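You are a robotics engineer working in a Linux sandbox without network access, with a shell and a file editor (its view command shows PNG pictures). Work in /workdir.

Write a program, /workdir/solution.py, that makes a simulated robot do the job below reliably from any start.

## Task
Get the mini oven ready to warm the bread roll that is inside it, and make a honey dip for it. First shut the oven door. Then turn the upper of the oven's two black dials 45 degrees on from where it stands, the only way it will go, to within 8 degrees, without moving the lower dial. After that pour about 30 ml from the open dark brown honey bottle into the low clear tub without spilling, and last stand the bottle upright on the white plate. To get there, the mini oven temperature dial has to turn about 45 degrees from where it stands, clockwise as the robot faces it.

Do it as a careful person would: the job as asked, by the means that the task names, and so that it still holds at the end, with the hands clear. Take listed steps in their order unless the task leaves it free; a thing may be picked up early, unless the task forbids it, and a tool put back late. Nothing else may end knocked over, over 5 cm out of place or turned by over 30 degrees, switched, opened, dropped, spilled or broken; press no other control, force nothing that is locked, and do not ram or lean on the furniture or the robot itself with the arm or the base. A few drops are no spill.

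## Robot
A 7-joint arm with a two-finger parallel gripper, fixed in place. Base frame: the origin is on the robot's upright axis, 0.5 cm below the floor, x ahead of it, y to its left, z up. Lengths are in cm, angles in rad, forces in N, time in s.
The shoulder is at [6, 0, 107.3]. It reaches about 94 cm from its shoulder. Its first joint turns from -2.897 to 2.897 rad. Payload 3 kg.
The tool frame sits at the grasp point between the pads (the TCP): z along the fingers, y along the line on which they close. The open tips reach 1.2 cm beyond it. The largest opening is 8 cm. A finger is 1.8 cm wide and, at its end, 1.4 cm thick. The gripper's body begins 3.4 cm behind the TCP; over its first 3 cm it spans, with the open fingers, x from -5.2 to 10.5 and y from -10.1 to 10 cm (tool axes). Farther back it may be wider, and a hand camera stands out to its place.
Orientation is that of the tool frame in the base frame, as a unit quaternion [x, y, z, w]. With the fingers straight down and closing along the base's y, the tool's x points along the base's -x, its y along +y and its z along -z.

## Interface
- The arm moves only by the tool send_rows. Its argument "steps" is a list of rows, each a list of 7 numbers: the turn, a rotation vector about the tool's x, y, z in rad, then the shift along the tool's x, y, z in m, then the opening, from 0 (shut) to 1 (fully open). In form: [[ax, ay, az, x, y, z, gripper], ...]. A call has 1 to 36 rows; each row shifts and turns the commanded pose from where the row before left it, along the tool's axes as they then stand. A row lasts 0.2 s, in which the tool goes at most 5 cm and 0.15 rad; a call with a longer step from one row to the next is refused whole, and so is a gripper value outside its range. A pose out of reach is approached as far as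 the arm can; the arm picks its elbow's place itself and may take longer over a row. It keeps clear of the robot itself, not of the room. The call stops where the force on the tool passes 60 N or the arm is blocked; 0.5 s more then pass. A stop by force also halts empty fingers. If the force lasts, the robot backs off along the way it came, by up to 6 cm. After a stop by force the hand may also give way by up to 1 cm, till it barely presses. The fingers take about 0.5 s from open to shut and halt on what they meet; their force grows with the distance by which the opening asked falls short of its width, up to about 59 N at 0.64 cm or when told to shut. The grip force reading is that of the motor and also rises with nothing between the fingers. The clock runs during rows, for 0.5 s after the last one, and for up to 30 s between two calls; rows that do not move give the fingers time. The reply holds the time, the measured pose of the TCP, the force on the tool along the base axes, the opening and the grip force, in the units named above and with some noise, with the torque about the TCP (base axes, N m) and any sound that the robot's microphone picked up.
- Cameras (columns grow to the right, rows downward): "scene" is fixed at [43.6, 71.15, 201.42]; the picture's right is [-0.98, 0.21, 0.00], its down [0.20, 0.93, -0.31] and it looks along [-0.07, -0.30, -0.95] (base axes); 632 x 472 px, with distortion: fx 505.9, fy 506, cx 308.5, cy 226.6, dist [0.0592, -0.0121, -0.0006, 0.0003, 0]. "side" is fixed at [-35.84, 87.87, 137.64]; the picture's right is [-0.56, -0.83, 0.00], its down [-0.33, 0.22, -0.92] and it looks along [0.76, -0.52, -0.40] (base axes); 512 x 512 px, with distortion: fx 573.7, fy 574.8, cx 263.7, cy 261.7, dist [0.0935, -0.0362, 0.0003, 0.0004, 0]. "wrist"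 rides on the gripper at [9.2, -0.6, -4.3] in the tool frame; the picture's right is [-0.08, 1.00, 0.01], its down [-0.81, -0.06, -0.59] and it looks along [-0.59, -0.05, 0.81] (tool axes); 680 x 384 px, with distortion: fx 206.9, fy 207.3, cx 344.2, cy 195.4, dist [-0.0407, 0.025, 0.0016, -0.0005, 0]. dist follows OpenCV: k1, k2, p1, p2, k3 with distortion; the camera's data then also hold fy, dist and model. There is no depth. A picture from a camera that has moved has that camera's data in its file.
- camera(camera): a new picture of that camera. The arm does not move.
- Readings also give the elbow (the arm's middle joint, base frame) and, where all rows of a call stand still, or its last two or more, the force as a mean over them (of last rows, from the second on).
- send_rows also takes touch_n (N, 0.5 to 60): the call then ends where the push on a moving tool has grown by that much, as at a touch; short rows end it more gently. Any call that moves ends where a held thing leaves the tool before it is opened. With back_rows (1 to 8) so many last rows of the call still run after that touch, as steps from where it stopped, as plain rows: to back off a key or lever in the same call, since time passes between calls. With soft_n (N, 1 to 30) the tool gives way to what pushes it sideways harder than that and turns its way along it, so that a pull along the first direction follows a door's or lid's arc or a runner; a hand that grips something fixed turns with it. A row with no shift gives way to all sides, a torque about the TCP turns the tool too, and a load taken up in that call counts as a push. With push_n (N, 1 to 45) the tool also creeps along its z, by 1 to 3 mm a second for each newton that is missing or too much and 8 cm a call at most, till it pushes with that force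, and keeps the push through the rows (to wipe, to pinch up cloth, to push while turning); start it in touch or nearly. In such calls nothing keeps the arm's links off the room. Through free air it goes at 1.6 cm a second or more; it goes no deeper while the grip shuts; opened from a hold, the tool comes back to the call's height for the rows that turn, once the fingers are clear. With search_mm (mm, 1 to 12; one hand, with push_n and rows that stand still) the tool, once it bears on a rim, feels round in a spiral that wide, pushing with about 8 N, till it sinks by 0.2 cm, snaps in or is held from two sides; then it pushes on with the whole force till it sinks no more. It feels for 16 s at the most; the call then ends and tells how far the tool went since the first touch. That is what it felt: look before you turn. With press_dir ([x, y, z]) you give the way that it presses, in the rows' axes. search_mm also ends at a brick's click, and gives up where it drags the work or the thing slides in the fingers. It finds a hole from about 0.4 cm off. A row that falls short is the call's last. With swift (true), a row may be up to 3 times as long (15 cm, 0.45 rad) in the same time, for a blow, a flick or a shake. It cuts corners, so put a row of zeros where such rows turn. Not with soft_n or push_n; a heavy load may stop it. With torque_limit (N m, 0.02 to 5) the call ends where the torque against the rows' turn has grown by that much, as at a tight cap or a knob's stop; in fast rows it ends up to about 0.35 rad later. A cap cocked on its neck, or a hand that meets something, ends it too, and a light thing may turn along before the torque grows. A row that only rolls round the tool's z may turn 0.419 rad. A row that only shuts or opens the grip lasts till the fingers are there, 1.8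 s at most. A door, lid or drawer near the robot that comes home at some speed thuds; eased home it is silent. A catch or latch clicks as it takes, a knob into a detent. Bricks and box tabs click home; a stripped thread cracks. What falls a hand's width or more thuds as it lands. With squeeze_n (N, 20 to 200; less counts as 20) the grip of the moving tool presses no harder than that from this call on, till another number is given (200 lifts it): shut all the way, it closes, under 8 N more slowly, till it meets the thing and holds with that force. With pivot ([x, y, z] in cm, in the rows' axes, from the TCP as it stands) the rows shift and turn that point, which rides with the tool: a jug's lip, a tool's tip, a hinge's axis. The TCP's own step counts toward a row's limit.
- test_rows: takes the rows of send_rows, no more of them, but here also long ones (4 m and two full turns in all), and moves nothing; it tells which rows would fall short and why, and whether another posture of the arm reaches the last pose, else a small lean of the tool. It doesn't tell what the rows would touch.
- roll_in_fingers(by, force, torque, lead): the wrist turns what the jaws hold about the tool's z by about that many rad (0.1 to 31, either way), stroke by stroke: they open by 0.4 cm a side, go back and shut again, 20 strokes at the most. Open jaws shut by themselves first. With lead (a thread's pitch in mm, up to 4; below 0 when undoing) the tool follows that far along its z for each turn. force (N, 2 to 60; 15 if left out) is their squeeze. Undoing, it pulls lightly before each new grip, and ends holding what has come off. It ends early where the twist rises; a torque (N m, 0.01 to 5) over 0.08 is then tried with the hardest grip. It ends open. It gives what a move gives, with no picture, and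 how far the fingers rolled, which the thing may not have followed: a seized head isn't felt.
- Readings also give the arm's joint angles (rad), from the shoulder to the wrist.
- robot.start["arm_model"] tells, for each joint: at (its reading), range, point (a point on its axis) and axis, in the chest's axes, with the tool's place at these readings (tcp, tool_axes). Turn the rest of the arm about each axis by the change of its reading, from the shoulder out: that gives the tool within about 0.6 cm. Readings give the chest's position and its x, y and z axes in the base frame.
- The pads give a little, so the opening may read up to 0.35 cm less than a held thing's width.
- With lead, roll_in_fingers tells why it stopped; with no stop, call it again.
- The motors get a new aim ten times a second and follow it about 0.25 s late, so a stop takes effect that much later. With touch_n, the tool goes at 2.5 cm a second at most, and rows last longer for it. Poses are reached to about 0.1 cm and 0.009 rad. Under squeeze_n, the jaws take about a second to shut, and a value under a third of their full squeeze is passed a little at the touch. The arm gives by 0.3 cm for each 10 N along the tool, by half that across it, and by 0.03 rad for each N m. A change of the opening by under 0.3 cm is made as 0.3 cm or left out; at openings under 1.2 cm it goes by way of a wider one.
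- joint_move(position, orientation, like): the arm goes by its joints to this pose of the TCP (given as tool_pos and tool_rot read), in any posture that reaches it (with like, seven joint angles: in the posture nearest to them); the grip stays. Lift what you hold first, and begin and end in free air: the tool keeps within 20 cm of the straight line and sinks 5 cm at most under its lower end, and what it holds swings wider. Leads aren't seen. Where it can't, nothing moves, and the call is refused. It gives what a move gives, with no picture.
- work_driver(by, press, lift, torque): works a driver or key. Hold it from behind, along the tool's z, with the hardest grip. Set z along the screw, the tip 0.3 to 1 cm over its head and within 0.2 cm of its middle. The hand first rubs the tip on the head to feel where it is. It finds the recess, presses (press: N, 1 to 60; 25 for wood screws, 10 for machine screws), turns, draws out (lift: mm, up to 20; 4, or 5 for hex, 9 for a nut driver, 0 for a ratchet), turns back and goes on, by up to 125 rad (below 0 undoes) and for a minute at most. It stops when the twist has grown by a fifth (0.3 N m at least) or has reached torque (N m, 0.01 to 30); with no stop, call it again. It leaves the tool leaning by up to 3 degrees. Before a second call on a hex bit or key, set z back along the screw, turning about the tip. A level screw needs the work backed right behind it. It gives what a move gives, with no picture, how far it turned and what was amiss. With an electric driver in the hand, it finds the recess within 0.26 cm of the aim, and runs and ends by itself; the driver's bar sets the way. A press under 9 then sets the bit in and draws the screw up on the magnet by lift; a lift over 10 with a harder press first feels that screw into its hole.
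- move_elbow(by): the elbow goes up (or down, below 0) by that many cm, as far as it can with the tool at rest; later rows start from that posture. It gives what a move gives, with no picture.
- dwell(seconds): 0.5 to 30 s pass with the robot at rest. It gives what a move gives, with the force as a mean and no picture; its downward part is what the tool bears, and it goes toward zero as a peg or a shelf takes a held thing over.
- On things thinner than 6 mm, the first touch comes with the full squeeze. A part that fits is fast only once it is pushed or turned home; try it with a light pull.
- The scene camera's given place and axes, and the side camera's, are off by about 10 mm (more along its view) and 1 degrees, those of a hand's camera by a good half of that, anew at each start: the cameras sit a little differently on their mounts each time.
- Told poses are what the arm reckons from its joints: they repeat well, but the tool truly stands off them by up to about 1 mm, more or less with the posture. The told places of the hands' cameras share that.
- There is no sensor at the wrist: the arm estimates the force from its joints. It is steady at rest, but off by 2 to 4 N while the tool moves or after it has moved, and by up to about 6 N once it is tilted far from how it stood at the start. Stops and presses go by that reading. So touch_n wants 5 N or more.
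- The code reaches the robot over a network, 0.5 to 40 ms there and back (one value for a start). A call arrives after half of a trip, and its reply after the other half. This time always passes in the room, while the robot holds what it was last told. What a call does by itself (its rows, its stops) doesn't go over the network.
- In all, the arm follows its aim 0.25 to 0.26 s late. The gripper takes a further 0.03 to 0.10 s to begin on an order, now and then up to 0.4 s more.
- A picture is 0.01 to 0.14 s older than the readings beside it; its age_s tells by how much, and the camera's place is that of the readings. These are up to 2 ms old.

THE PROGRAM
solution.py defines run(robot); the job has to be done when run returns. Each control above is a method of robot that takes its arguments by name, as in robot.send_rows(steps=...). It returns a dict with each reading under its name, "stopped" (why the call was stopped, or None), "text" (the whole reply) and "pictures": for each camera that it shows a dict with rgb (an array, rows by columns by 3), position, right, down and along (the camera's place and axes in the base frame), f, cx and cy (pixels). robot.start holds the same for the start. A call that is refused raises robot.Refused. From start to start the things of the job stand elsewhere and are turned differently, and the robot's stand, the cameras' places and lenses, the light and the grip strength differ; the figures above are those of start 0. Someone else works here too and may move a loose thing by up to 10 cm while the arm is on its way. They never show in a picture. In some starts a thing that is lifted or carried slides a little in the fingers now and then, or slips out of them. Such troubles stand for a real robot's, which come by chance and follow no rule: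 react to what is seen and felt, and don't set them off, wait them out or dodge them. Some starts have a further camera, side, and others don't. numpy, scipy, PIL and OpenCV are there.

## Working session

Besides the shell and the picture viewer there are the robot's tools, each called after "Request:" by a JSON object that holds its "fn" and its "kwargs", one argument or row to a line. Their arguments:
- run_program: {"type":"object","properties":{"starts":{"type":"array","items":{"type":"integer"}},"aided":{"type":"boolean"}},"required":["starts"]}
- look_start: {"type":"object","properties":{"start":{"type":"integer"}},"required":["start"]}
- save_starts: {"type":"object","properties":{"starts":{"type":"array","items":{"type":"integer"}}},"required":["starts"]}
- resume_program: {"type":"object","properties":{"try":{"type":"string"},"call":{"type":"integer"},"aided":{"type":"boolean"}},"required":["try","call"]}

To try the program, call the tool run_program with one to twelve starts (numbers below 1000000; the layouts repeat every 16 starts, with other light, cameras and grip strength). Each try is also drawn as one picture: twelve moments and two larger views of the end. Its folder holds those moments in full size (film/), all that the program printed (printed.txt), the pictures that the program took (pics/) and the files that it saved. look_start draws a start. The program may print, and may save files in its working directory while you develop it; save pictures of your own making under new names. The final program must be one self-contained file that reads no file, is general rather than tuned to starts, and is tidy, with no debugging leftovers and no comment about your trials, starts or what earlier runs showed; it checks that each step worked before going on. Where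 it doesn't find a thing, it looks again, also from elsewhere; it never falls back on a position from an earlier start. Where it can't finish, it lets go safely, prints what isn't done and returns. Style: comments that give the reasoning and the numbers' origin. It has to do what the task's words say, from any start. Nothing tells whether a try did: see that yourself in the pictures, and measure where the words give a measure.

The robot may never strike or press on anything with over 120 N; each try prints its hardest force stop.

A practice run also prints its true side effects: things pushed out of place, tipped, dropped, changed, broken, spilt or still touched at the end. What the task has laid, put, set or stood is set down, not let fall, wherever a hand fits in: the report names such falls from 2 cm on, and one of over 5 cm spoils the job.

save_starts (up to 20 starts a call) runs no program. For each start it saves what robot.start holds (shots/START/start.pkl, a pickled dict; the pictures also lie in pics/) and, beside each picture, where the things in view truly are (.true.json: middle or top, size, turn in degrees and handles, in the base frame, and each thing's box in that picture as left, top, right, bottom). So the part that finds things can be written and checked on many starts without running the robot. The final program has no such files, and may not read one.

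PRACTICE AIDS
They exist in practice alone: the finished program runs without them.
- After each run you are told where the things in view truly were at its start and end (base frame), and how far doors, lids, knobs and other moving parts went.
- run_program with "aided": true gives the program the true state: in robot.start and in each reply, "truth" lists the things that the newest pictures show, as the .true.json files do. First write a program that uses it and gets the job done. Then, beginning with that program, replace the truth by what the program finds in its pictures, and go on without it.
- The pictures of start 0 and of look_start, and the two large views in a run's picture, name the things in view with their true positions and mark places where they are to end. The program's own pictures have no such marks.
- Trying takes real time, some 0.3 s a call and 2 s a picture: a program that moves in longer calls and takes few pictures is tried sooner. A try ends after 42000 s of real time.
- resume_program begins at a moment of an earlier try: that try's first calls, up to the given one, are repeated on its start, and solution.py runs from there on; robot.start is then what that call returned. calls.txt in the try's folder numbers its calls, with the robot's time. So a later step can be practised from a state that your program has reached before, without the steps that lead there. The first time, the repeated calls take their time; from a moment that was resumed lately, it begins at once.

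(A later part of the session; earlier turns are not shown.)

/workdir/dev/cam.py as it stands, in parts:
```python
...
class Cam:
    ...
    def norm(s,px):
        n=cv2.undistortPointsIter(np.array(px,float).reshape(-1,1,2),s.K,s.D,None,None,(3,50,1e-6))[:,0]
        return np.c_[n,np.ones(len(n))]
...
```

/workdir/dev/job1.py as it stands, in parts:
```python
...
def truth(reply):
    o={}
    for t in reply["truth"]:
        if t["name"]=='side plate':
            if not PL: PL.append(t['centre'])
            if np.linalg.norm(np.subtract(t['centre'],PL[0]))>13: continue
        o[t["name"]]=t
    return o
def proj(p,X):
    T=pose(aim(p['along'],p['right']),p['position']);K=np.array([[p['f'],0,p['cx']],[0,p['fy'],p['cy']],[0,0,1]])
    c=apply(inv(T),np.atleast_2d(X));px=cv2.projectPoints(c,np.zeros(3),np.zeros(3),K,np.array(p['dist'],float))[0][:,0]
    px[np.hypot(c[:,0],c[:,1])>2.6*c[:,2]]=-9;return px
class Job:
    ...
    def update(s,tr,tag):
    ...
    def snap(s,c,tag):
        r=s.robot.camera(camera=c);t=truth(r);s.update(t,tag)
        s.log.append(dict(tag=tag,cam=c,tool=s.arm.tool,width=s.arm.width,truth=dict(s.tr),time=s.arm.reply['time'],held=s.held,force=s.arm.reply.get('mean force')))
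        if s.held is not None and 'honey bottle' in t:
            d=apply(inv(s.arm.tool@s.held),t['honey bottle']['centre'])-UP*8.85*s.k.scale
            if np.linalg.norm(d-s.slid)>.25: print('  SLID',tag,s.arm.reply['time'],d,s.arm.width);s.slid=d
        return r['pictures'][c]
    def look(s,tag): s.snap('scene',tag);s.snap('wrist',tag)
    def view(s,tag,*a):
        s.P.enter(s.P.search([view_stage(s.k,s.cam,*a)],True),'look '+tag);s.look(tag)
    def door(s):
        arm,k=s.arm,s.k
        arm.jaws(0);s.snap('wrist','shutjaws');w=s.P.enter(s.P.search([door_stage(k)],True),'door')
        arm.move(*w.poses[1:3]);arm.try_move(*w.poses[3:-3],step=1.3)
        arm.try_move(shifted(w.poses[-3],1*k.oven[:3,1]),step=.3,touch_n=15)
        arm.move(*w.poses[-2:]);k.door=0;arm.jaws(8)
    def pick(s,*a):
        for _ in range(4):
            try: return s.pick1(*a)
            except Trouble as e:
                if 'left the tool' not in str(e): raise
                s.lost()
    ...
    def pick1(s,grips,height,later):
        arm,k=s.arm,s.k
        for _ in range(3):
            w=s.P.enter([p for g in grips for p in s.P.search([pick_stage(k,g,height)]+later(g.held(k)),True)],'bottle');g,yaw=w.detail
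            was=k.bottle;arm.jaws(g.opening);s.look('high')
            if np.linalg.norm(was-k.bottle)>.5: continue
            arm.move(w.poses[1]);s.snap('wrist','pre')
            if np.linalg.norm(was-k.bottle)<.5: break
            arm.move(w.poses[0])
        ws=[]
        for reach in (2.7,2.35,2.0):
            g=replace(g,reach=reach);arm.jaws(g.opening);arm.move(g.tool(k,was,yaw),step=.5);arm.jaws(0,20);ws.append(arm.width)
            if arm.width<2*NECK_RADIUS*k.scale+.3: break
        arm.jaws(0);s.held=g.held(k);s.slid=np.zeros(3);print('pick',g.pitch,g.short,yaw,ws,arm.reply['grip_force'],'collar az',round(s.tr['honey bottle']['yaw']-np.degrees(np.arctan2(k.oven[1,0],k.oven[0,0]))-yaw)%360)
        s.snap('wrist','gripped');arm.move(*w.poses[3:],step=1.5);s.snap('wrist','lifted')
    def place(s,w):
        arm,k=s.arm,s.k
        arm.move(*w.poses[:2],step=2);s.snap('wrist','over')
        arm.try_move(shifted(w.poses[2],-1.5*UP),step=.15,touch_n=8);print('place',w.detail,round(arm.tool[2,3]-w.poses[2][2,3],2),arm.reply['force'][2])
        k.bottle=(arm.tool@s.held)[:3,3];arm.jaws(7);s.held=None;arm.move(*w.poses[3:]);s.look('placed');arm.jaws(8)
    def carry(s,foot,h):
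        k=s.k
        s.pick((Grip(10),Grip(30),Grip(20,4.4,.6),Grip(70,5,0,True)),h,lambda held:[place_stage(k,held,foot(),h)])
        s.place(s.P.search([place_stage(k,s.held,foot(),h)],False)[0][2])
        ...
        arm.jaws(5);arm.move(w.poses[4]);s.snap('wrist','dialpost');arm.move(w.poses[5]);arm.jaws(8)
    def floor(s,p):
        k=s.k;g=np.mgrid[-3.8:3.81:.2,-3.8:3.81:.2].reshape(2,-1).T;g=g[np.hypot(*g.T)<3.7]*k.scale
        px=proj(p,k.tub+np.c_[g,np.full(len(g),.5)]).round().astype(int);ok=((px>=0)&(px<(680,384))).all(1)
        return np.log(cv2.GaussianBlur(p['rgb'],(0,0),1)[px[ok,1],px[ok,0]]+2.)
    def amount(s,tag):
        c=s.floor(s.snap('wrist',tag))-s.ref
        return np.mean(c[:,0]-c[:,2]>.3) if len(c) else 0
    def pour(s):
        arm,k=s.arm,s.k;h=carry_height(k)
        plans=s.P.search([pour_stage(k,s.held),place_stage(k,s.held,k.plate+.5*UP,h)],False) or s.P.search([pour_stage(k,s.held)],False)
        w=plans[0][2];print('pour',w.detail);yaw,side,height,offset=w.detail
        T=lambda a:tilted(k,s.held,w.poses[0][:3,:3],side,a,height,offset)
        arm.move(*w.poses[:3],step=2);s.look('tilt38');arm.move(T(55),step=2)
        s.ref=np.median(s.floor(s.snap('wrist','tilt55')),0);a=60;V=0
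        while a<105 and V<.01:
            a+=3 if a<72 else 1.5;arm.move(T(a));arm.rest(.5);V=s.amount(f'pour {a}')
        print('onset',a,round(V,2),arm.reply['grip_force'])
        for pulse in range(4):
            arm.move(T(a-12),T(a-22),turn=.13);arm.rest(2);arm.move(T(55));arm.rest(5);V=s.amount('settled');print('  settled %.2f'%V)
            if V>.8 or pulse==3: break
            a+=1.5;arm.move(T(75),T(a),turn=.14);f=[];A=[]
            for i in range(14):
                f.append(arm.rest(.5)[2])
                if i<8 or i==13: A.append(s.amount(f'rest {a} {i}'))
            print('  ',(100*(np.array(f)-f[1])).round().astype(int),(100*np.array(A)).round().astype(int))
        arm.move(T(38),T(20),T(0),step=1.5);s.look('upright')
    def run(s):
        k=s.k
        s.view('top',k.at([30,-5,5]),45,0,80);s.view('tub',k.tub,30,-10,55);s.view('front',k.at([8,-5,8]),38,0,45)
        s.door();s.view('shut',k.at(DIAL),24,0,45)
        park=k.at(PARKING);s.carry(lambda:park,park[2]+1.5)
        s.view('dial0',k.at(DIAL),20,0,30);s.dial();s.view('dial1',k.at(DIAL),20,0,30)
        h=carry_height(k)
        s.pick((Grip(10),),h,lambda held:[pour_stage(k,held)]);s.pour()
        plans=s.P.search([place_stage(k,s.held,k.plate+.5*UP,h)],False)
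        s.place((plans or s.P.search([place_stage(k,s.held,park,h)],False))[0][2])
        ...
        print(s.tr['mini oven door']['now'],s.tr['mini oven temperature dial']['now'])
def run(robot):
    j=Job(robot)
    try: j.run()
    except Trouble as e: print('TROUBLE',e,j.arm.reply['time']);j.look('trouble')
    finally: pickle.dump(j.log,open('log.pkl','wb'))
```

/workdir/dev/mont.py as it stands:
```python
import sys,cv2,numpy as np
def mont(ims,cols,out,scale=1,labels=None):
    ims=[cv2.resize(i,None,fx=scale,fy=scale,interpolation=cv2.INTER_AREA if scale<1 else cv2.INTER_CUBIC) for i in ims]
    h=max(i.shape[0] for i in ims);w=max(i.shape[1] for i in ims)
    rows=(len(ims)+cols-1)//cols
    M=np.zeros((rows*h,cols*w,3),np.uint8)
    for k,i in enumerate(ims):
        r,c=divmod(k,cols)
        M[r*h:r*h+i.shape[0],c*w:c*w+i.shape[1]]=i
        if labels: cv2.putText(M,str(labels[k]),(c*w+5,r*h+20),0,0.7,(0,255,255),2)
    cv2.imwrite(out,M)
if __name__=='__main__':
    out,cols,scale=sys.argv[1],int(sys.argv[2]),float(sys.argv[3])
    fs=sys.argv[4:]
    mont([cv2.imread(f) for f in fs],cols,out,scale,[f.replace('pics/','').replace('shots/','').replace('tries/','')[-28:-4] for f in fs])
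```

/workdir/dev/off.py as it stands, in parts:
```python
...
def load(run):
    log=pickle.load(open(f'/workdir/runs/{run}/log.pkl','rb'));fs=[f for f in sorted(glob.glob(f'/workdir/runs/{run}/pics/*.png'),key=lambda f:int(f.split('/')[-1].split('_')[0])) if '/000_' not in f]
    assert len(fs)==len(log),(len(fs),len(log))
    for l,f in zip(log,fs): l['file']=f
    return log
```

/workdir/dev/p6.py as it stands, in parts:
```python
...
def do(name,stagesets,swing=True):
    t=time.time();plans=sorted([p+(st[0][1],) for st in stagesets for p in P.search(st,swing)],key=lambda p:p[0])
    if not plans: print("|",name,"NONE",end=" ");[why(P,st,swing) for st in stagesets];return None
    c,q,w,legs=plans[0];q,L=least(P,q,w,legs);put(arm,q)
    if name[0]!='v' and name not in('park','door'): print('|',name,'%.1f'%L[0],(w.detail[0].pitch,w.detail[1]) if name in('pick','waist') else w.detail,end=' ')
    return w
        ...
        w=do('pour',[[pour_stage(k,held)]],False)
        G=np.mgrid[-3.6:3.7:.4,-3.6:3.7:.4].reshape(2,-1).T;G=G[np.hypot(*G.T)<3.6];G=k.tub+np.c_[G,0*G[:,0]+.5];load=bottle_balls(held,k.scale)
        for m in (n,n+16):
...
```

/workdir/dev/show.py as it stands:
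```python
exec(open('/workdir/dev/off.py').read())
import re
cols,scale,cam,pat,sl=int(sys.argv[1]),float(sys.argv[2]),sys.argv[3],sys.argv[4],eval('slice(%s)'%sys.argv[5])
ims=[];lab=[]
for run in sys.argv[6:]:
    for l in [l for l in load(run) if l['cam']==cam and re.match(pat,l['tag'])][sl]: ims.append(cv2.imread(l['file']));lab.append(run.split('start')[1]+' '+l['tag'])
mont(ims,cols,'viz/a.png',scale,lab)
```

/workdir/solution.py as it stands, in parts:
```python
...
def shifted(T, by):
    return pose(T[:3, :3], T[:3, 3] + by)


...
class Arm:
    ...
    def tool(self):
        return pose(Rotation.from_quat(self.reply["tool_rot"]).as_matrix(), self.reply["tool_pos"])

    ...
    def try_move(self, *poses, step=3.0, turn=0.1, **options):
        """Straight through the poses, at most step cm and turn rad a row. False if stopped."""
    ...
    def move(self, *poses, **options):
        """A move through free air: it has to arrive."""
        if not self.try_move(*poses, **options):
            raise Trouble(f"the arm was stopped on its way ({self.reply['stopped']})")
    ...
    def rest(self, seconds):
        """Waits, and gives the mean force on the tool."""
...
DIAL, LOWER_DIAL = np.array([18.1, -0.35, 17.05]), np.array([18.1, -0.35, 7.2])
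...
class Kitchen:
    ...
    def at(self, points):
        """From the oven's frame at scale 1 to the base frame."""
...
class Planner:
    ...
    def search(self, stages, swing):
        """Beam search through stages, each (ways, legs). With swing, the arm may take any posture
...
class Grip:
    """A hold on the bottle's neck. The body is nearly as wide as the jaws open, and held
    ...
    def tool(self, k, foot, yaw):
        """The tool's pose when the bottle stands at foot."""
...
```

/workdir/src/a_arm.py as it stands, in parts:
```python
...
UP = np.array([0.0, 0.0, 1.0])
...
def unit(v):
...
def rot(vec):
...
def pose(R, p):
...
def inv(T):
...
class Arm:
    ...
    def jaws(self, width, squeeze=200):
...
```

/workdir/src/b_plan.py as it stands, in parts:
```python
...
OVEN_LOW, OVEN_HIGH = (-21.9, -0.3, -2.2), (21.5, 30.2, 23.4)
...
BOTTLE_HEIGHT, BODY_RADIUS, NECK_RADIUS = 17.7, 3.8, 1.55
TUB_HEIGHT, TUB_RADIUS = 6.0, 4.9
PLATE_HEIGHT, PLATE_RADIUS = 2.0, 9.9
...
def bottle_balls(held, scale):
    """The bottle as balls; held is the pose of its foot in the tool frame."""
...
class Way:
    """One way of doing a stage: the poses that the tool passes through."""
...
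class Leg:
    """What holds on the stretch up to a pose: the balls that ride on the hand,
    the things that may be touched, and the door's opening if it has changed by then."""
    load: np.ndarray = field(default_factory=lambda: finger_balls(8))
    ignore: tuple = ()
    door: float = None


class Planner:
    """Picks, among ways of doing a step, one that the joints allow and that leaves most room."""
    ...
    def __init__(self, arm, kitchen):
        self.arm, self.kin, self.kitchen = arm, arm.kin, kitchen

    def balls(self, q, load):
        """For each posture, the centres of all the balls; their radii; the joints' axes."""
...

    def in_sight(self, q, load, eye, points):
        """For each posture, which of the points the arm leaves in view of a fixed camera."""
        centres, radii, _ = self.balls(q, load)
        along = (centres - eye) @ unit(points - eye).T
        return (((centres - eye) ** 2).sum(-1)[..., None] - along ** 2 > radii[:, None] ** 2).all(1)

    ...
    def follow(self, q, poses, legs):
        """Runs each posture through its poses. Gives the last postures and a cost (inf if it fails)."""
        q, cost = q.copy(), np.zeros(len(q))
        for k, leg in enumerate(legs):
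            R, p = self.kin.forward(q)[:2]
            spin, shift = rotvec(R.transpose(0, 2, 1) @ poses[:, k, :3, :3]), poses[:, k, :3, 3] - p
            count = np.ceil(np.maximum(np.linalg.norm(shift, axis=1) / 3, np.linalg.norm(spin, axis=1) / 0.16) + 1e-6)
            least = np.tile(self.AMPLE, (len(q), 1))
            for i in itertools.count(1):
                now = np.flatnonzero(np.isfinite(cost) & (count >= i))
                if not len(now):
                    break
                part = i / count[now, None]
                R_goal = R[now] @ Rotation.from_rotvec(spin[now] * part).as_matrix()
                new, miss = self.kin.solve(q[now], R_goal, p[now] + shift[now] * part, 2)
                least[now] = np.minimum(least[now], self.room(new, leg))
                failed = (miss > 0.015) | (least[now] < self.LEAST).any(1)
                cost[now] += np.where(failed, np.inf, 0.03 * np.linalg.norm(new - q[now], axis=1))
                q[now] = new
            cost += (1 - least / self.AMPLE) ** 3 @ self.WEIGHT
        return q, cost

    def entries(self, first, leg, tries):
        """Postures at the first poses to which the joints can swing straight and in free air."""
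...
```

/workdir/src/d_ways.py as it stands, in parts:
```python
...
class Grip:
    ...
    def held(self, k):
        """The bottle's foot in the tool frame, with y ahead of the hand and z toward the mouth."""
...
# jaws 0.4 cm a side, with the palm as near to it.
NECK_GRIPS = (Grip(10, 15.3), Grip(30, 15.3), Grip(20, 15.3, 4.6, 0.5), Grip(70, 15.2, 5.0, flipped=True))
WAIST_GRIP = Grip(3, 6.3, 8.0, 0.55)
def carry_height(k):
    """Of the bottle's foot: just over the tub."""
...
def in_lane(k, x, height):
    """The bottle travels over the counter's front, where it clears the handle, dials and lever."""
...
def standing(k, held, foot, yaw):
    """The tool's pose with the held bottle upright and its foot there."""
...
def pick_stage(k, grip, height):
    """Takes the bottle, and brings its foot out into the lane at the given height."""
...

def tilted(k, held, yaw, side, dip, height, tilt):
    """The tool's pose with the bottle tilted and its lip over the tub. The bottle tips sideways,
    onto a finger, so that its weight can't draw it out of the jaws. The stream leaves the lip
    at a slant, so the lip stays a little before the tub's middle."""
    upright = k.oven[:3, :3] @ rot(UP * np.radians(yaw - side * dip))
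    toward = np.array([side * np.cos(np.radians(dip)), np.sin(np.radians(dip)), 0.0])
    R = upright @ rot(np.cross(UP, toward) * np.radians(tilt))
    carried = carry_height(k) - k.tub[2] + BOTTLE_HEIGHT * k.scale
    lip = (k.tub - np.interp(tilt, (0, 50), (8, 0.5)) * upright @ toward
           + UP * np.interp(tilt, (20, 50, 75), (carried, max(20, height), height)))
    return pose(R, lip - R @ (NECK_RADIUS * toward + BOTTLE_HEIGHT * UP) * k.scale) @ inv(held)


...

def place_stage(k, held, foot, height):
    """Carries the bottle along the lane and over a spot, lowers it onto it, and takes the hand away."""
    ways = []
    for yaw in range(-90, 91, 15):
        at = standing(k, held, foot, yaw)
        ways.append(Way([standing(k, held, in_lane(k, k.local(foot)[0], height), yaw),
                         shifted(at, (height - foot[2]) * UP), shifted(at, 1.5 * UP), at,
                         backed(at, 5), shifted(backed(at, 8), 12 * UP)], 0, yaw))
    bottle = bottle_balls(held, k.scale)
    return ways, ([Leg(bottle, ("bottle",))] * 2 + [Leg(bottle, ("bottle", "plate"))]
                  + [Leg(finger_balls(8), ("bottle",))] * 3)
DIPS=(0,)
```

```bash
cd /workdir && python - <<'EOF'
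s=open('src/d_ways.py').read()
a=s.index('def tilted');b=s.index('def place_stage')
s=s[:a]+'''def tilted(k, held, yaw, side, height, tilt):
    """The tool's pose with the bottle tilted and its lip over the tub. The bottle tips sideways,
    onto a finger, so that its weight can't draw it out of the jaws. The stream leaves the lip
    at a slant, so the lip stays a little before the tub's middle."""
    upright, toward = k.oven[:3, :3] @ rot(UP * np.radians(yaw)), np.array([side, 0.0, 0.0])
    R = upright @ rot(np.cross(UP, toward) * np.radians(tilt))
    carried = carry_height(k) - k.tub[2] + BOTTLE_HEIGHT * k.scale
    lip = (k.tub - np.interp(tilt, (0, 50), (8, 0.5)) * upright @ toward
           + UP * np.interp(tilt, (20, 50, 75), (carried, 20, height)))
    return pose(R, lip - R @ (NECK_RADIUS * toward + BOTTLE_HEIGHT * UP) * k.scale) @ inv(held)


PARKING = np.array([0, -10, OVEN_LOW[2]])
LANE = -11.5
POUR_TILTS = (0, 20, 35, 50, 75, 90, 105, 75, 50, 35, 20, 0)


def tub_floor(k):
    """Points spread evenly over the tub's floor."""
    grid = np.mgrid[-1:1:19j, -1:1:19j, 0:1].reshape(3, -1).T
    return k.tub + (grid[np.linalg.norm(grid, axis=1) < 1] * TUB_FLOOR + 0.5 * UP) * k.scale


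def pour_stage(k, held):
    lane = standing(k, held, in_lane(k, OVEN_HIGH[0], carry_height(k)), -20)
    ways = [Way([lane] + [tilted(k, held, *way, tilt) for tilt in POUR_TILTS] + [lane], 0.15 * (way[2] - 12), way)
            for way in itertools.product(range(-90, 46, 15), (-1, 1), (12, 14, 16, 18))]
    bottle = bottle_balls(held, k.scale)
    return ways, [Leg(bottle, ("bottle",), watched=tub_floor(k) if tilt == 90 else None)
                  for tilt in (0, *POUR_TILTS, 0)]


'''+s[b:].replace('DIPS=(0,)\n','')
open('src/d_ways.py','w').write(s)
s=open('src/b_plan.py').read()
s=s.replace("TUB_HEIGHT, TUB_RADIUS = 6.0, 4.9","TUB_HEIGHT, TUB_RADIUS, TUB_FLOOR = 6.0, 4.9, 3.6")
s=s.replace('''    the things that may be touched, and the door's opening if it has changed by then."""''','''    the things that may be touched, the door's opening if it has changed by then,
    and the points that the scene camera should see at the end of it."""''').replace('''    door: float = None

''','''    door: float = None
    watched: np.ndarray = None

''')
s=s.replace('''        self.arm, self.kin, self.kitchen = arm, arm.kin, kitchen
''','''        self.arm, self.kin, self.kitchen = arm, arm.kin, kitchen
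        self.eye = np.array(arm.robot.start["pictures"]["scene"]["position"])
''')
s=s.replace('''    def in_sight(self, q, load, eye, points):
        """For each posture, which of the points the arm leaves in view of a fixed camera."""
        centres, radii, _ = self.balls(q, load)
        along = (centres - eye) @ unit(points - eye).T
        return (((centres - eye) ** 2)''','''    def in_sight(self, q, load, points):
        """For each posture, which of the points the arm leaves in view of the scene camera."""
        centres, radii, _ = self.balls(q, load)
        along = (centres - self.eye) @ unit(points - self.eye).T
        return (((centres - self.eye) ** 2)''')
s=s.replace('''@ self.WEIGHT
''','''@ self.WEIGHT
            if leg.watched is not None:
                cost += 40 * (1 - self.in_sight(q, leg.load, leg.watched).mean(1)) ** 2
''')
open('src/b_plan.py','w').write(s)
s=open('dev/p6.py').read()
a=s.index("        G=np.mgrid")
s=s[:a]+'''        load=bottle_balls(held,k.scale);q,_=P.follow(q0[None],np.array([w.poses]),[Leg(load,('bottle',))]*7);print('vis',int(100*P.in_sight(q,load,tub_floor(k)).mean()),end=' ')
        do('park',[[place_stage(k,held,foot,h)]],False);V(k.tub,25,-10,70)
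        do('pick',[[pick_stage(k,g,h),place_stage(k,g.held(k),k.plate+.5*UP,h)] for g in NECK_GRIPS[:2]])
'''
open('dev/p6.py','w').write(s)
EOF
(python dev/p6.py 0 1 2 3 4 5 6 7 54 > /tmp/o1 2>&1 &  python dev/p6.py 8 9 10 11 12 13 14 15 31 > /tmp/o2 2>&1; wait); cat /tmp/o1 /tmp/o2 | cut -c1-300
```

```text
 0 | pick 1.1 (10, -6) | dial 2.6 (90, -10) | waist 1.2 (3, 0) | pour 0.8 (-90, -1, 18) vis 100 | pick 1.2 (30, 0) 
 1 | pick 1.2 (10, -12) | dial 2.7 (90, -10) | waist 1.2 (3, 0) | pour 0.9 (-45, -1, 18) vis 79 | pick 1.2 (30, 0) 
 2 | pick 0.9 (30, 0) | dial 2.5 (90, -20) | waist 1.2 (3, 0) | pour 0.9 (-75, -1, 18) vis 87 | pick 1.2 (30, 0) 
 3 | pick 0.9 (30, 0) | dial 2.5 (90, -20) | waist 1.2 (3, 0) | pour 0.9 (-45, -1, 18) vis 79 | pick 1.2 (30, 0) 
 4 | pick 1.2 (30, -6) | dial 2.7 (90, -10) | waist 1.2 (3, 6) | pour 0.9 (-45, -1, 18) vis 95 | pick 1.2 (30, 0) 
 5 | pick 1.2 (10, 0) | dial 2.8 (60, 0) | waist 1.2 (3, 0) | pour 1.1 (-75, -1, 18) vis 94 | pick 1.2 (10, 0) 
 6 | pick 0.9 (10, 0) | dial 2.7 (90, -10) | waist 1.2 (3, 0) | pour 1.1 (-45, -1, 18) vis 97 | pick NONE 
    [(((1, 1), 'joint', 4), 180), (((1, 1), 'toaster', 'wrist1'), 60), (((1, 2), 'toaster', 'wrist1'), 20), (((0, 1), 'self'), 17), (((0, 5), 'door', 'hand'), 17), (((0, 1), 'dial', 'hand'), 6), (((0, 3), 'joint', 4), 2), (((0, 1), 'joint', 4), 1), (('stage in/out', 101, 58), 1)]

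    [(((1, 1), 'joint', 4), 160), (((1, 2), 'toaster', 'wrist1'), 40), (((1, 2), 'toaster', 'hand'), 37), (((0, 3), 'door', 'hand'), 20), (((1, 1), 'others', 'hand'), 20), (((0, 1), 'self'), 19), (((0, 1), 'joint', 5), 15), (((0, 1), 'door', 'hand'), 14), (((0, 1), 'door', 'load'), 8)]

 7 | pick 0.7 (70, 72) | dial 2.5 (-45, 0) | waist 1.2 (3, 0) | pour 0.8 (-30, 1, 18) vis 77 | pick 1.2 (30, 0) 
 54 | pick 0.9 (10, 0) | dial 2.7 (90, -10) | waist 1.2 (3, 0) | pour 1.1 (-30, -1, 18) vis 65 | pick NONE 
    [(((1, 1), 'joint', 4), 180), (((1, 1), 'toaster', 'wrist1'), 60), (((1, 2), 'toaster', 'wrist1'), 20), (((0, 1), 'self'), 17), (((0, 5), 'door', 'hand'), 17), (((0, 1), 'dial', 'hand'), 6), (((0, 3), 'joint', 4), 2), (((0, 1), 'joint', 4), 1), (('stage in/out', 107, 64), 1)]

    [(((1, 1), 'joint', 4), 160), (((1, 2), 'toaster', 'wrist1'), 40), (((1, 2), 'toaster', 'hand'), 37), (((0, 3), 'door', 'hand'), 20), (((1, 1), 'others', 'hand'), 20), (((0, 1), 'self'), 19), (((0, 1), 'joint', 5), 15), (((0, 1), 'door', 'hand'), 14), (((0, 1), 'door', 'load'), 8)]

 8 | pick 0.9 (10, -12) | dial 2.6 (90, -20) | waist 1.2 (3, 0) | pour 1.1 (-45, -1, 18) vis 83 | pick 1.2 (30, 0) 
 9 | pick 1.2 (10, -6) | dial 2.7 (90, -10) | waist 1.2 (3, 0) | pour 0.9 (-90, -1, 18) vis 96 | pick 1.2 (10, 0) 
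 10 | pick 1.2 (10, 0) | dial 2.8 (60, 0) | waist 1.2 (3, 0) | pour 1.0 (-90, -1, 18) vis 100 | pick 1.2 (10, 0) 
 11 | pick 0.8 (30, -6) | dial 2.6 (90, -20) | waist 1.2 (3, 0) | pour 1.1 (-30, 1, 18) vis 74 | pick 1.2 (30, 0) 
 12 | pick 0.9 (10, 30) | dial 2.4 (-45, 0) | waist 1.2 (3, 6) | pour 0.9 (-45, -1, 18) vis 73 | pick 1.2 (30, 0) 
 13 | pick 0.9 (10, -6) | dial 2.5 (90, -20) | waist 1.2 (3, 0) | pour 0.8 (-90, -1, 18) vis 94 | pick 1.2 (30, 0) 
 14 | pick 0.8 (30, 0) | dial 2.6 (90, -20) | waist 1.2 (3, 0) | pour 1.1 (-45, -1, 18) vis 96 | pick 1.2 (10, 0) 
 15 | pick 0.8 (20, 24) | dial 2.8 (60, 0) | waist 1.2 (3, 0) | pour 1.0 (-15, 1, 18) vis 100 | pick 1.2 (30, 0) 
 31 | pick 0.8 (20, 24) | dial 2.3 (-45, 0) | waist 1.2 (3, 0) | pour 1.0 (-15, 1, 18) vis 51 | pick 1.2 (30, 0) 
```

```bash
cd /workdir && sed -i 's/NECK_GRIPS = (Grip(10, 15.3), Grip(30, 15.3), /NECK_GRIPS = (Grip(10, 15.3), Grip(30, 15.3), Grip(55, 15.3), /' src/d_ways.py && sed -i 's/NECK_GRIPS\[:2\]/NECK_GRIPS/' dev/p6.py && time python dev/p6.py 6 | cut -c1-300; python - <<'EOF'
import json
print(json.load(open('/workdir/shots/6/pics/000_scene.true.json'))['things'][-1]); print([t for t in json.load(open('/workdir/shots/6/pics/000_scene.true.json'))['things'] if 'tub' in t['name'] or 'honey' in t['name']])
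EOF
```

```text
 6 | pick 0.9 (10, 0) | dial 2.7 (90, -10) | waist 1.2 (3, 0) | pour 1.1 (-45, -1, 18) vis 97 | pick 1.2 (70, 0) 
{'name': 'side plate', 'centre': [70.0, 42.1, 84.7], 'size': [19.5, 19.2, 1.9], 'yaw': -150.0, 'tilt': 0, 'foot_top_z': [83.8, 85.7], 'box': [106, 192, 201, 285]}
[{'name': 'honey bottle', 'centre': [28.0, 61.0, 88.5], 'size': [7.6, 7.4, 17.2], 'yaw': -88.0, 'tilt': 0, 'foot_top_z': [79.9, 97.2], 'box': [342, 300, 382, 340]}, {'name': 'portion tub', 'centre': [46.4, 43.4, 86.7], 'size': [9.7, 9.5, 5.9], 'yaw': 57.0, 'tilt': 0, 'foot_top_z': [83.8, 89.6], 'box': [242, 212, 291, 261]}]
real	0m25.032s
user	0m24.689s
sys	0m0.528s
```

```bash
cd /workdir && python - <<'EOF'
s=open('dev/job1.py').read()
s=s.replace("r=s.robot.camera(camera=c);t=truth(r);s.update(t,tag)","r=s.robot.camera(camera=c);t=truth(r);s.update(t,tag);s.last=t")
a=s.index("        ws=[]");b=s.index("        s.snap('wrist','gripped')")
s=s[:a]+'''        arm.move(g.tool(k,was,yaw),step=.5);arm.jaws(0,20)
        arm.jaws(0);s.held=g.held(k);s.slid=np.zeros(3);print('pick',g.pitch,g.short,yaw,arm.width,arm.reply['grip_force'])
'''+s[b:]
s=s.replace("arm.move(*w.poses[:2],step=2);s.snap('wrist','over')","arm.move(*w.poses[:3],step=2)")
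s=s.replace("arm.try_move(shifted(w.poses[2],-1.5*UP),step=.15,touch_n=8);print('place',w.detail,round(arm.tool[2,3]-w.poses[2][2,3],2)","arm.try_move(shifted(w.poses[3],-1.5*UP),step=.15,touch_n=8);print('place',w.detail,round(arm.tool[2,3]-w.poses[3][2,3],2)")
s=s.replace("arm.jaws(7);s.held=None;arm.move(*w.poses[3:])","arm.jaws(8 if arm.width>5 else 5);s.held=None;arm.move(*w.poses[4:])")
s=s.replace("(Grip(10),Grip(30),Grip(20,4.4,.6),Grip(70,5,0,True))","NECK_GRIPS")
a=s.index("    def floor(s,p)");b=s.index("def run(robot)")
s=s[:a]+'''    def floor(s,p):
        px=(proj(p,tub_floor(s.k))+s.off).round().astype(int)
        return np.log(cv2.GaussianBlur(p['rgb'],(0,0),.7)[px[:,1],px[:,0]]+2.)
    def amount(s,tag):
        c=s.floor(s.snap('scene',tag))-s.ref;v=s.P.in_sight(s.arm.joints,bottle_balls(s.held,s.k.scale),tub_floor(s.k))[0]
        return np.mean((c[:,1]-c[:,2]>.2)[v])
    def pour(s):
        arm,k=s.arm,s.k
        w=s.P.search([pour_stage(k,s.held)],False)[0][2];print('pour',w.detail)
        T=lambda a:tilted(k,s.held,*w.detail,a)
        arm.move(*w.poses[:5],step=2);s.look('tilt50');arm.move(T(65),T(75),step=2);arm.move(T(81),turn=.03);a=81;V=0;full=0
        while a<105 and full<2:
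            a+=.5 if not full else 1;arm.move(T(a));f=[];A=[];i=0
            while i<(12 if V>.03 else 3):
                f.append(arm.rest(.5)[2]);i+=1
                if (V>.03 and (i<7 or i==12)) or i==3 or f[-1]-f[0]>.05: V=s.amount(f'rest {a} {i}');A.append(V)
            if V>.03: print(a,(100*(np.array(f)-f[0])).round().astype(int),(100*np.array(A)).round().astype(int),f[0])
            full+=V>.95
        arm.move(T(75),T(65),turn=.13);arm.rest(3);s.amount('settled')
        arm.move(*w.poses[-5:],step=1.5)
    def run(s):
        k=s.k
        s.view('front',k.at([8,-5,8]),38,0,45)
        s.door();s.view('shut',k.at(DIAL),24,0,45)
        park=k.at(PARKING);s.carry(lambda:park,park[2]+1.5)
        p=s.snap('scene','ref');c=np.c_[np.cos(np.arange(63)/10),np.sin(np.arange(63)/10),np.zeros(63)]
        px=proj(p,k.tub+k.scale*np.r_[5*c+6*UP,3.7*c]);s.off=np.reshape(s.last['portion tub']['box'],(2,2)).mean(0)-(px.min(0)+px.max(0))/2;s.ref=np.median(s.floor(p),0)
        h=carry_height(k)
        s.pick((WAIST_GRIP,),h,lambda held:[pour_stage(k,held)]);s.pour()
        s.place(s.P.search([place_stage(k,s.held,park,h)],False)[0][2])
        s.view('endtop',k.tub,20,-20,80)
        try: s.view('endlow',k.tub,20,-45,12)
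        except Trouble: pass
        s.carry(lambda:k.plate+.5*UP,h)
'''+s[b:]
open('dev/job1.py','w').write(s)
EOF
cat src/*.py dev/job1.py > solution.py
```

```text
(no output)
```

Request:
{"fn": "run_program", "kwargs": {
  "starts": [0,1,7,11],
  "aided": true
}}

```text
start 0: the program crashed; ended at 56 s after 34 calls; force stops 0; side effects: none; picture: runs/012_start0/film.png
truly, at the start (base frame, cm): mini oven door middle [15.4, 68.9, 88.3], turned to 88.0 degrees (shut 0.0, open 88.0); mini oven temperature dial middle [39.1, 60.8, 105.3], turned to 0.0 degrees (shut 0.0, open 270.0); honey bottle middle [38.0, 50.1, 94.7], turned 160.0 degrees; portion tub middle [48.5, 38.9, 92.7], turned -37.0 degrees; side plate middle [76.9, 29.2, 90.7], turned 52.0 degrees
truly, at the end (base frame, cm): mini oven door middle [24.1, 77.7, 100.3], turned to -0.0 degrees (shut 0.0, open 88.0); mini oven temperature dial middle [39.1, 60.8, 105.3], turned to 0.0 degrees (shut 0.0, open 270.0); honey bottle middle [19.7, 67.7, 94.7], turned -179.0 degrees; portion tub middle [48.5, 38.9, 92.7], turned -37.0 degrees; side plate middle [76.9, 29.2, 90.7], turned 52.0 degrees; mini oven timer dial middle [39.1, 60.8, 95.2], turned to -0.0 degrees (shut 0.0, open 270.0)
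truly, parts that move: mini oven door turns from 0 (shut) to 88 (open) degrees: 88 at the start, 0 to 88 on the way, -0 at the end; mini oven temperature dial turns from 0 (shut) to 270 (open) degrees: 0 at the start, 0 to 0 on the way, 0 at the end; mini oven timer dial turns from 0 (shut) to 270 (open) degrees: -0 at the start, -0 to -0 on the way, -0 at the end; toaster cancel button slides from 0 (shut) to 2 (open) mm: -0 at the start, -0 to -0 on the way, -0 at the end; toaster browning dial turns from 0 (shut) to 250 (open) degrees: 100 at the start, 100 to 100 on the way, 100 at the end; toaster lever slides from 0 (shut) to 78 (open) mm: -0 at the start, -0 to -0 on the way, -0 at the end
pick 10 0.0 -6 3.23 58.3
place 15 -0.07 -2.2
Traceback (most recent call last):
  File "solution.py", line 726, in run
    try: j.run()
         ~~~~~^^
  File "solution.py", line 716, in run
    px=proj(p,k.tub+k.scale*np.r_[5*c+6*UP,3.7*c]);s.off=np.reshape(s.last['portion tub']['box'],(2,2)).mean(0)-(px.min(0)+px.max(0))/2;s.ref=np.median(s.floor(p),0)
                                                                    ~~~~~~~~~~~~~~~~~~~~~^^^^^^^
KeyError: 'box'

start 1: the program crashed; ended at 56 s after 34 calls; force stops 0; side effects: none; picture: runs/012_start1/film.png
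truly, at the start (base frame, cm): mini oven door middle [23.7, 62.8, 92.3], turned to 88.0 degrees (shut 0.0, open 88.0); mini oven temperature dial middle [45.7, 52.1, 108.9], turned to 0.0 degrees (shut 0.0, open 270.0); honey bottle middle [43.3, 39.2, 98.5], turned 57.0 degrees; portion tub middle [53.3, 28.5, 90.4], turned 34.0 degrees; side plate middle [76.5, 13.7, 88.3], turned 119.0 degrees
truly, at the end (base frame, cm): mini oven door middle [33.2, 70.3, 104.0], turned to -0.0 degrees (shut 0.0, open 88.0); mini oven temperature dial middle [45.7, 52.1, 108.9], turned to 0.0 degrees (shut 0.0, open 270.0); honey bottle middle [27.7, 61.1, 98.5], turned 84.0 degrees; portion tub middle [53.3, 28.5, 90.4], turned 34.0 degrees; side plate middle [76.5, 13.7, 88.3], turned 119.0 degrees; mini oven timer dial middle [45.7, 52.1, 99.1], turned to -0.0 degrees (shut 0.0, open 270.0)
truly, parts that move: mini oven door turns from 0 (shut) to 88 (open) degrees: 88 at the start, -0 to 88 on the way, -0 at the end; mini oven temperature dial turns from 0 (shut) to 270 (open) degrees: 0 at the start, 0 to 0 on the way, 0 at the end; mini oven timer dial turns from 0 (shut) to 270 (open) degrees: -0 at the start, -0 to -0 on the way, -0 at the end; toaster lever slides from 0 (shut) to 78 (open) mm: -0 at the start, -0 to -0 on the way, -0 at the end; toaster browning dial turns from 0 (shut) to 250 (open) degrees: 100 at the start, 100 to 100 on the way, 100 at the end; toaster cancel button slides from 0 (shut) to 2 (open) mm: -0 at the start, -0 to -0 on the way, -0 at the end
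pick 10 0.0 -12 3.16 38.7
place 15 -0.02 -4.6
Traceback (most recent call last):
  File "solution.py", line 726, in run
    try: j.run()
         ~~~~~^^
  File "solution.py", line 716, in run
    px=proj(p,k.tub+k.scale*np.r_[5*c+6*UP,3.7*c]);s.off=np.reshape(s.last['portion tub']['box'],(2,2)).mean(0)-(px.min(0)+px.max(0))/2;s.ref=np.median(s.floor(p),0)
                                                                    ~~~~~~~~~~~~~~~~~~~~~^^^^^^^
KeyError: 'box'

start 7: the program crashed; ended at 56 s after 34 calls; force stops 0; side effects: none; picture: runs/012_start7/film.png
truly, at the start (base frame, cm): mini oven door middle [34.1, 64.7, 88.7], turned to 88.0 degrees (shut 0.0, open 88.0); mini oven temperature dial middle [45.3, 42.1, 105.8], turned to -0.0 degrees (shut 0.0, open 270.0); honey bottle middle [49.9, 33.9, 95.1], turned 27.0 degrees; portion tub middle [37.6, 14.1, 93.2], turned 91.0 degrees; side plate middle [48.2, -6.8, 91.1], turned -79.0 degrees; toaster lever middle [60.2, 16.3, 104.2], slid to -0.0 (shut 0.0, open 8.5); toaster middle [63.4, 16.3, 100.7], turned -90.0 degrees; glue box middle [71.4, -0.8, 101.4], turned -9.0 degrees; toaster browning dial middle [48.8, 13.1, 94.3], turned to 100.0 degrees (shut 0.0, open 250.0); toaster cancel button middle [49.1, 19.3, 94.3], slid to -0.0 (shut 0.0, open 0.2); toaster plug middle [88.8, 6.2, 109.7], turned -90.0 degrees; mini oven plug middle [88.6, 28.9, 109.7], turned -90.0 degrees; kitchen timer dial middle [67.7, -12.7, 95.0], turned to 0.0 degrees (shut 0.0, open 355.0); kitchen timer middle [67.7, -12.7, 91.9], turned -120.0 degrees; jar lid middle [66.5, -26.6, 105.3], turned -55.0 degrees; toaster cord middle [85.3, 7.7, 95.2]
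truly, at the end (base frame, cm): mini oven door middle [46.6, 64.8, 100.8], turned to -0.0 degrees (shut 0.0, open 88.0); mini oven temperature dial middle [45.3, 42.1, 105.8], turned to -0.0 degrees (shut 0.0, open 270.0); honey bottle middle [36.2, 60.7, 95.1], turned -45.0 degrees; portion tub middle [37.6, 14.1, 93.2], turned 91.0 degrees; side plate middle [48.2, -6.8, 91.1], turned -79.0 degrees; mini oven timer dial middle [45.3, 42.1, 95.7], turned to -0.0 degrees (shut 0.0, open 270.0)
truly, parts that move: mini oven door turns from 0 (shut) to 88 (open) degrees: 88 at the start, 0 to 88 on the way, -0 at the end; mini oven temperature dial turns from 0 (shut) to 270 (open) degrees: -0 at the start, -0 to -0 on the way, -0 at the end; toaster lever slides from 0 (shut) to 85 (open) mm: -0 at the start, -0 to -0 on the way, -0 at the end; toaster browning dial turns from 0 (shut) to 250 (open) degrees: 100 at the start, 100 to 100 on the way, 100 at the end; toaster cancel button slides from 0 (shut) to 2 (open) mm: -0 at the start, -0 to -0 on the way, -0 at the end; kitchen timer dial turns from 0 (shut) to 355 (open) degrees: 0 at the start, 0 to 0 on the way, 0 at the end; mini oven timer dial turns from 0 (shut) to 270 (open) degrees: -0 at the start, -0 to -0 on the way, -0 at the end
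pick 70 0.0 72 3.28 21.5
place 0 0.1 -4.2
Traceback (most recent call last):
  File "solution.py", line 726, in run
    try: j.run()
         ~~~~~^^
  File "solution.py", line 716, in run
    px=proj(p,k.tub+k.scale*np.r_[5*c+6*UP,3.7*c]);s.off=np.reshape(s.last['portion tub']['box'],(2,2)).mean(0)-(px.min(0)+px.max(0))/2;s.ref=np.median(s.floor(p),0)
                                                                    ~~~~~~~~~~~~~~~~~~~~~^^^^^^^
KeyError: 'box'

start 11: the program crashed; ended at 58 s after 34 calls; force stops 0; side effects: none; picture: runs/012_start11/film.png
truly, at the start (base frame, cm): mini oven door middle [22.0, 63.3, 83.3], turned to 88.0 degrees (shut 0.0, open 88.0); mini oven temperature dial middle [43.5, 53.2, 99.4], turned to -0.0 degrees (shut 0.0, open 270.0); honey bottle middle [48.4, 45.0, 89.3], turned 32.0 degrees; portion tub middle [51.1, 29.7, 87.5], turned -153.0 degrees; side plate middle [75.8, 19.7, 85.5], turned -108.0 degrees
truly, at the end (base frame, cm): mini oven door middle [31.1, 70.7, 94.7], turned to -0.0 degrees (shut 0.0, open 88.0); mini oven temperature dial middle [43.5, 53.2, 99.4], turned to -0.0 degrees (shut 0.0, open 270.0); honey bottle middle [25.9, 61.8, 89.3], turned 53.0 degrees; portion tub middle [51.1, 29.7, 87.5], turned -153.0 degrees; side plate middle [75.8, 19.7, 85.5], turned -108.0 degrees; mini oven timer dial middle [43.5, 53.2, 89.8], turned to -0.0 degrees (shut 0.0, open 270.0)
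truly, parts that move: mini oven door turns from 0 (shut) to 88 (open) degrees: 88 at the start, -0 to 88 on the way, -0 at the end; mini oven temperature dial turns from 0 (shut) to 270 (open) degrees: -0 at the start, -0 to -0 on the way, -0 at the end; mini oven timer dial turns from 0 (shut) to 270 (open) degrees: -0 at the start, -0 to -0 on the way, -0 at the end; toaster browning dial turns from 0 (shut) to 250 (open) degrees: 100 at the start, 100 to 100 on the way, 100 at the end; toaster lever slides from 0 (shut) to 69 (open) mm: -0 at the start, -0 to -0 on the way, -0 at the end; toaster cancel button slides from 0 (shut) to 2 (open) mm: -0 at the start, -0 to -0 on the way, -0 at the end
pick 30 0.0 -6 3.04 55.8
place 15 -0.05 -3.7
Traceback (most recent call last):
  File "solution.py", line 726, in run
    try: j.run()
         ~~~~~^^
  File "solution.py", line 716, in run
    px=proj(p,k.tub+k.scale*np.r_[5*c+6*UP,3.7*c]);s.off=np.reshape(s.last['portion tub']['box'],(2,2)).mean(0)-(px.min(0)+px.max(0))/2;s.ref=np.median(s.floor(p),0)
                                                                    ~~~~~~~~~~~~~~~~~~~~~^^^^^^^
KeyError: 'box'
```

```bash
cd /workdir && python dev/mont.py viz/a.png 5 0.5 $(for i in 1 2 3 4 5 6 7 8 9 10 11 12 13 14 15 20 24 26 31 54; do echo shots/$i/pics/000_scene.png; done)
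```

```text
(no output)
```

View /workdir/viz/a.png

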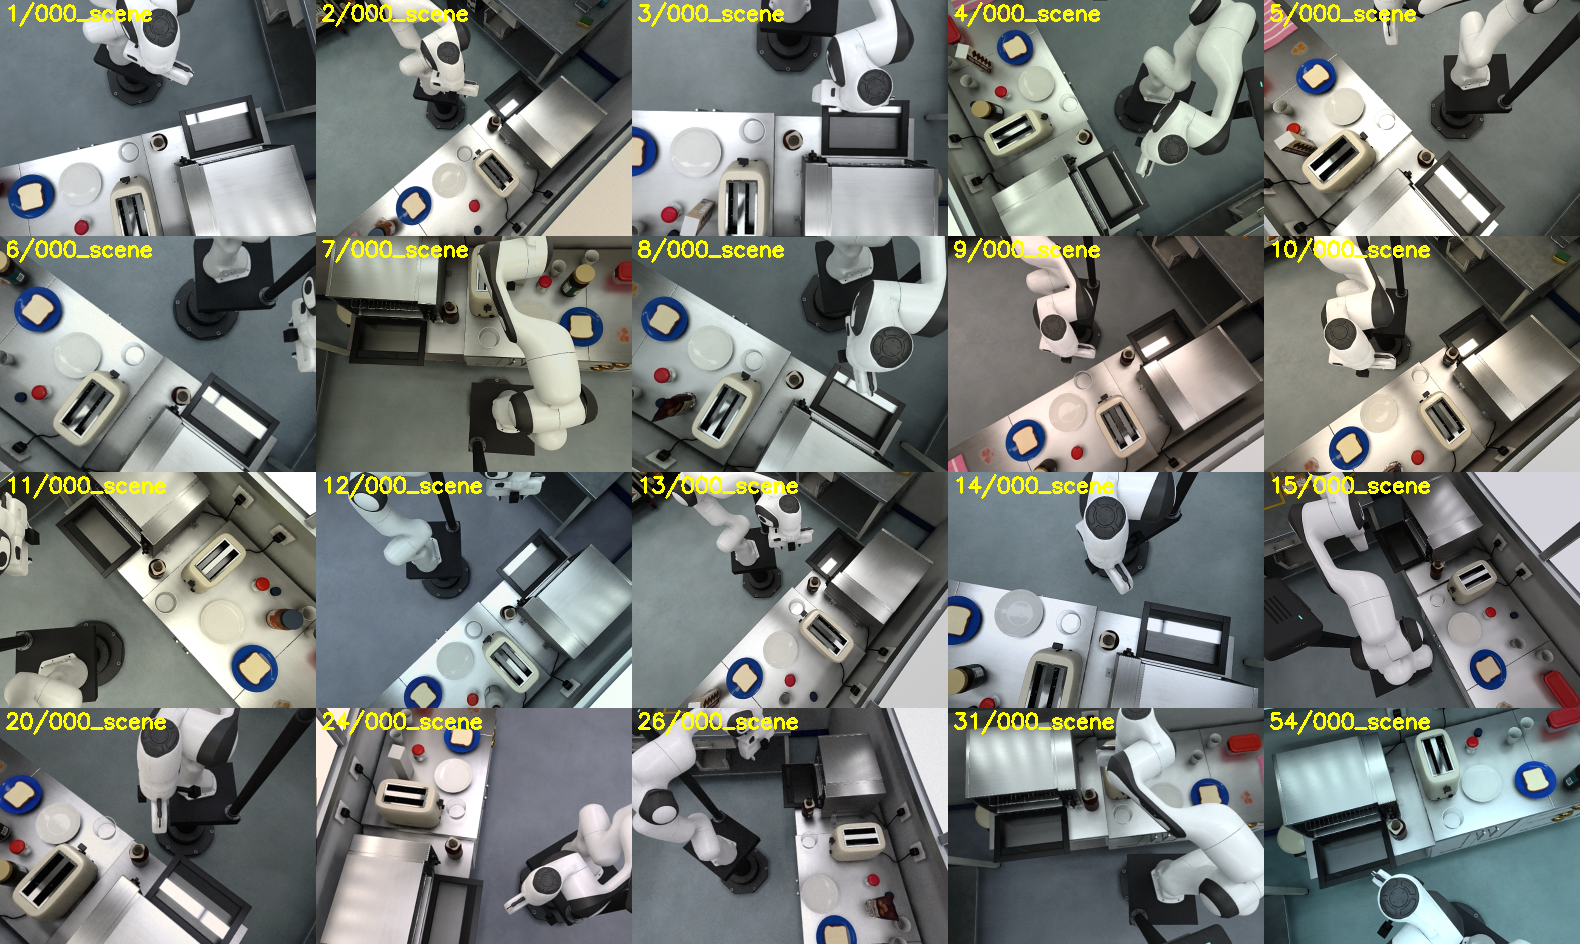

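```bash
cd /workdir && python dev/show.py 3 0.8 wrist '(top|tub|front)$' None 011_start2 011_start9 011_start15 010_start7
```

```text
(no output)
```

View /workdir/viz/a.png

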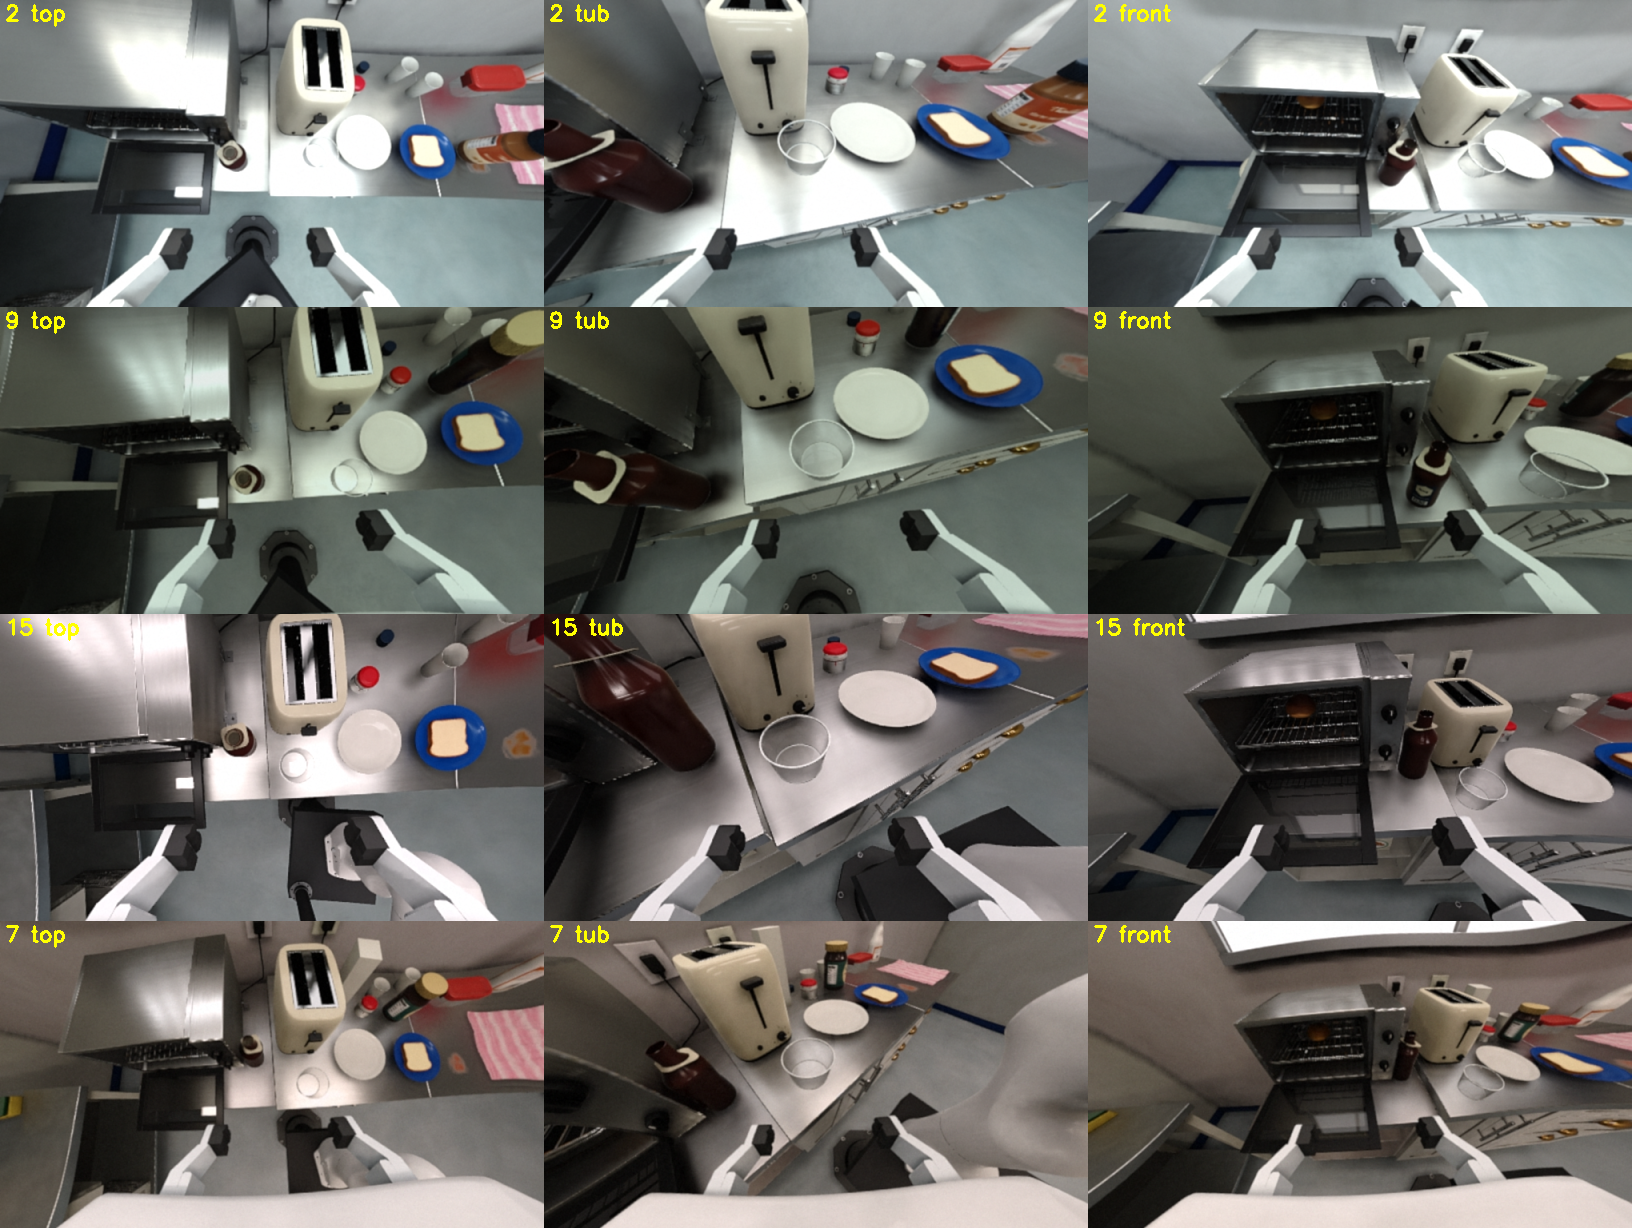

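```bash
cd /workdir && python dev/show.py 4 0.6 wrist '(shut|high|placed|dial1)$' 0,4 011_start2 011_start9 011_start15 010_start7 011_start4 011_start10
```

```text
(no output)
```

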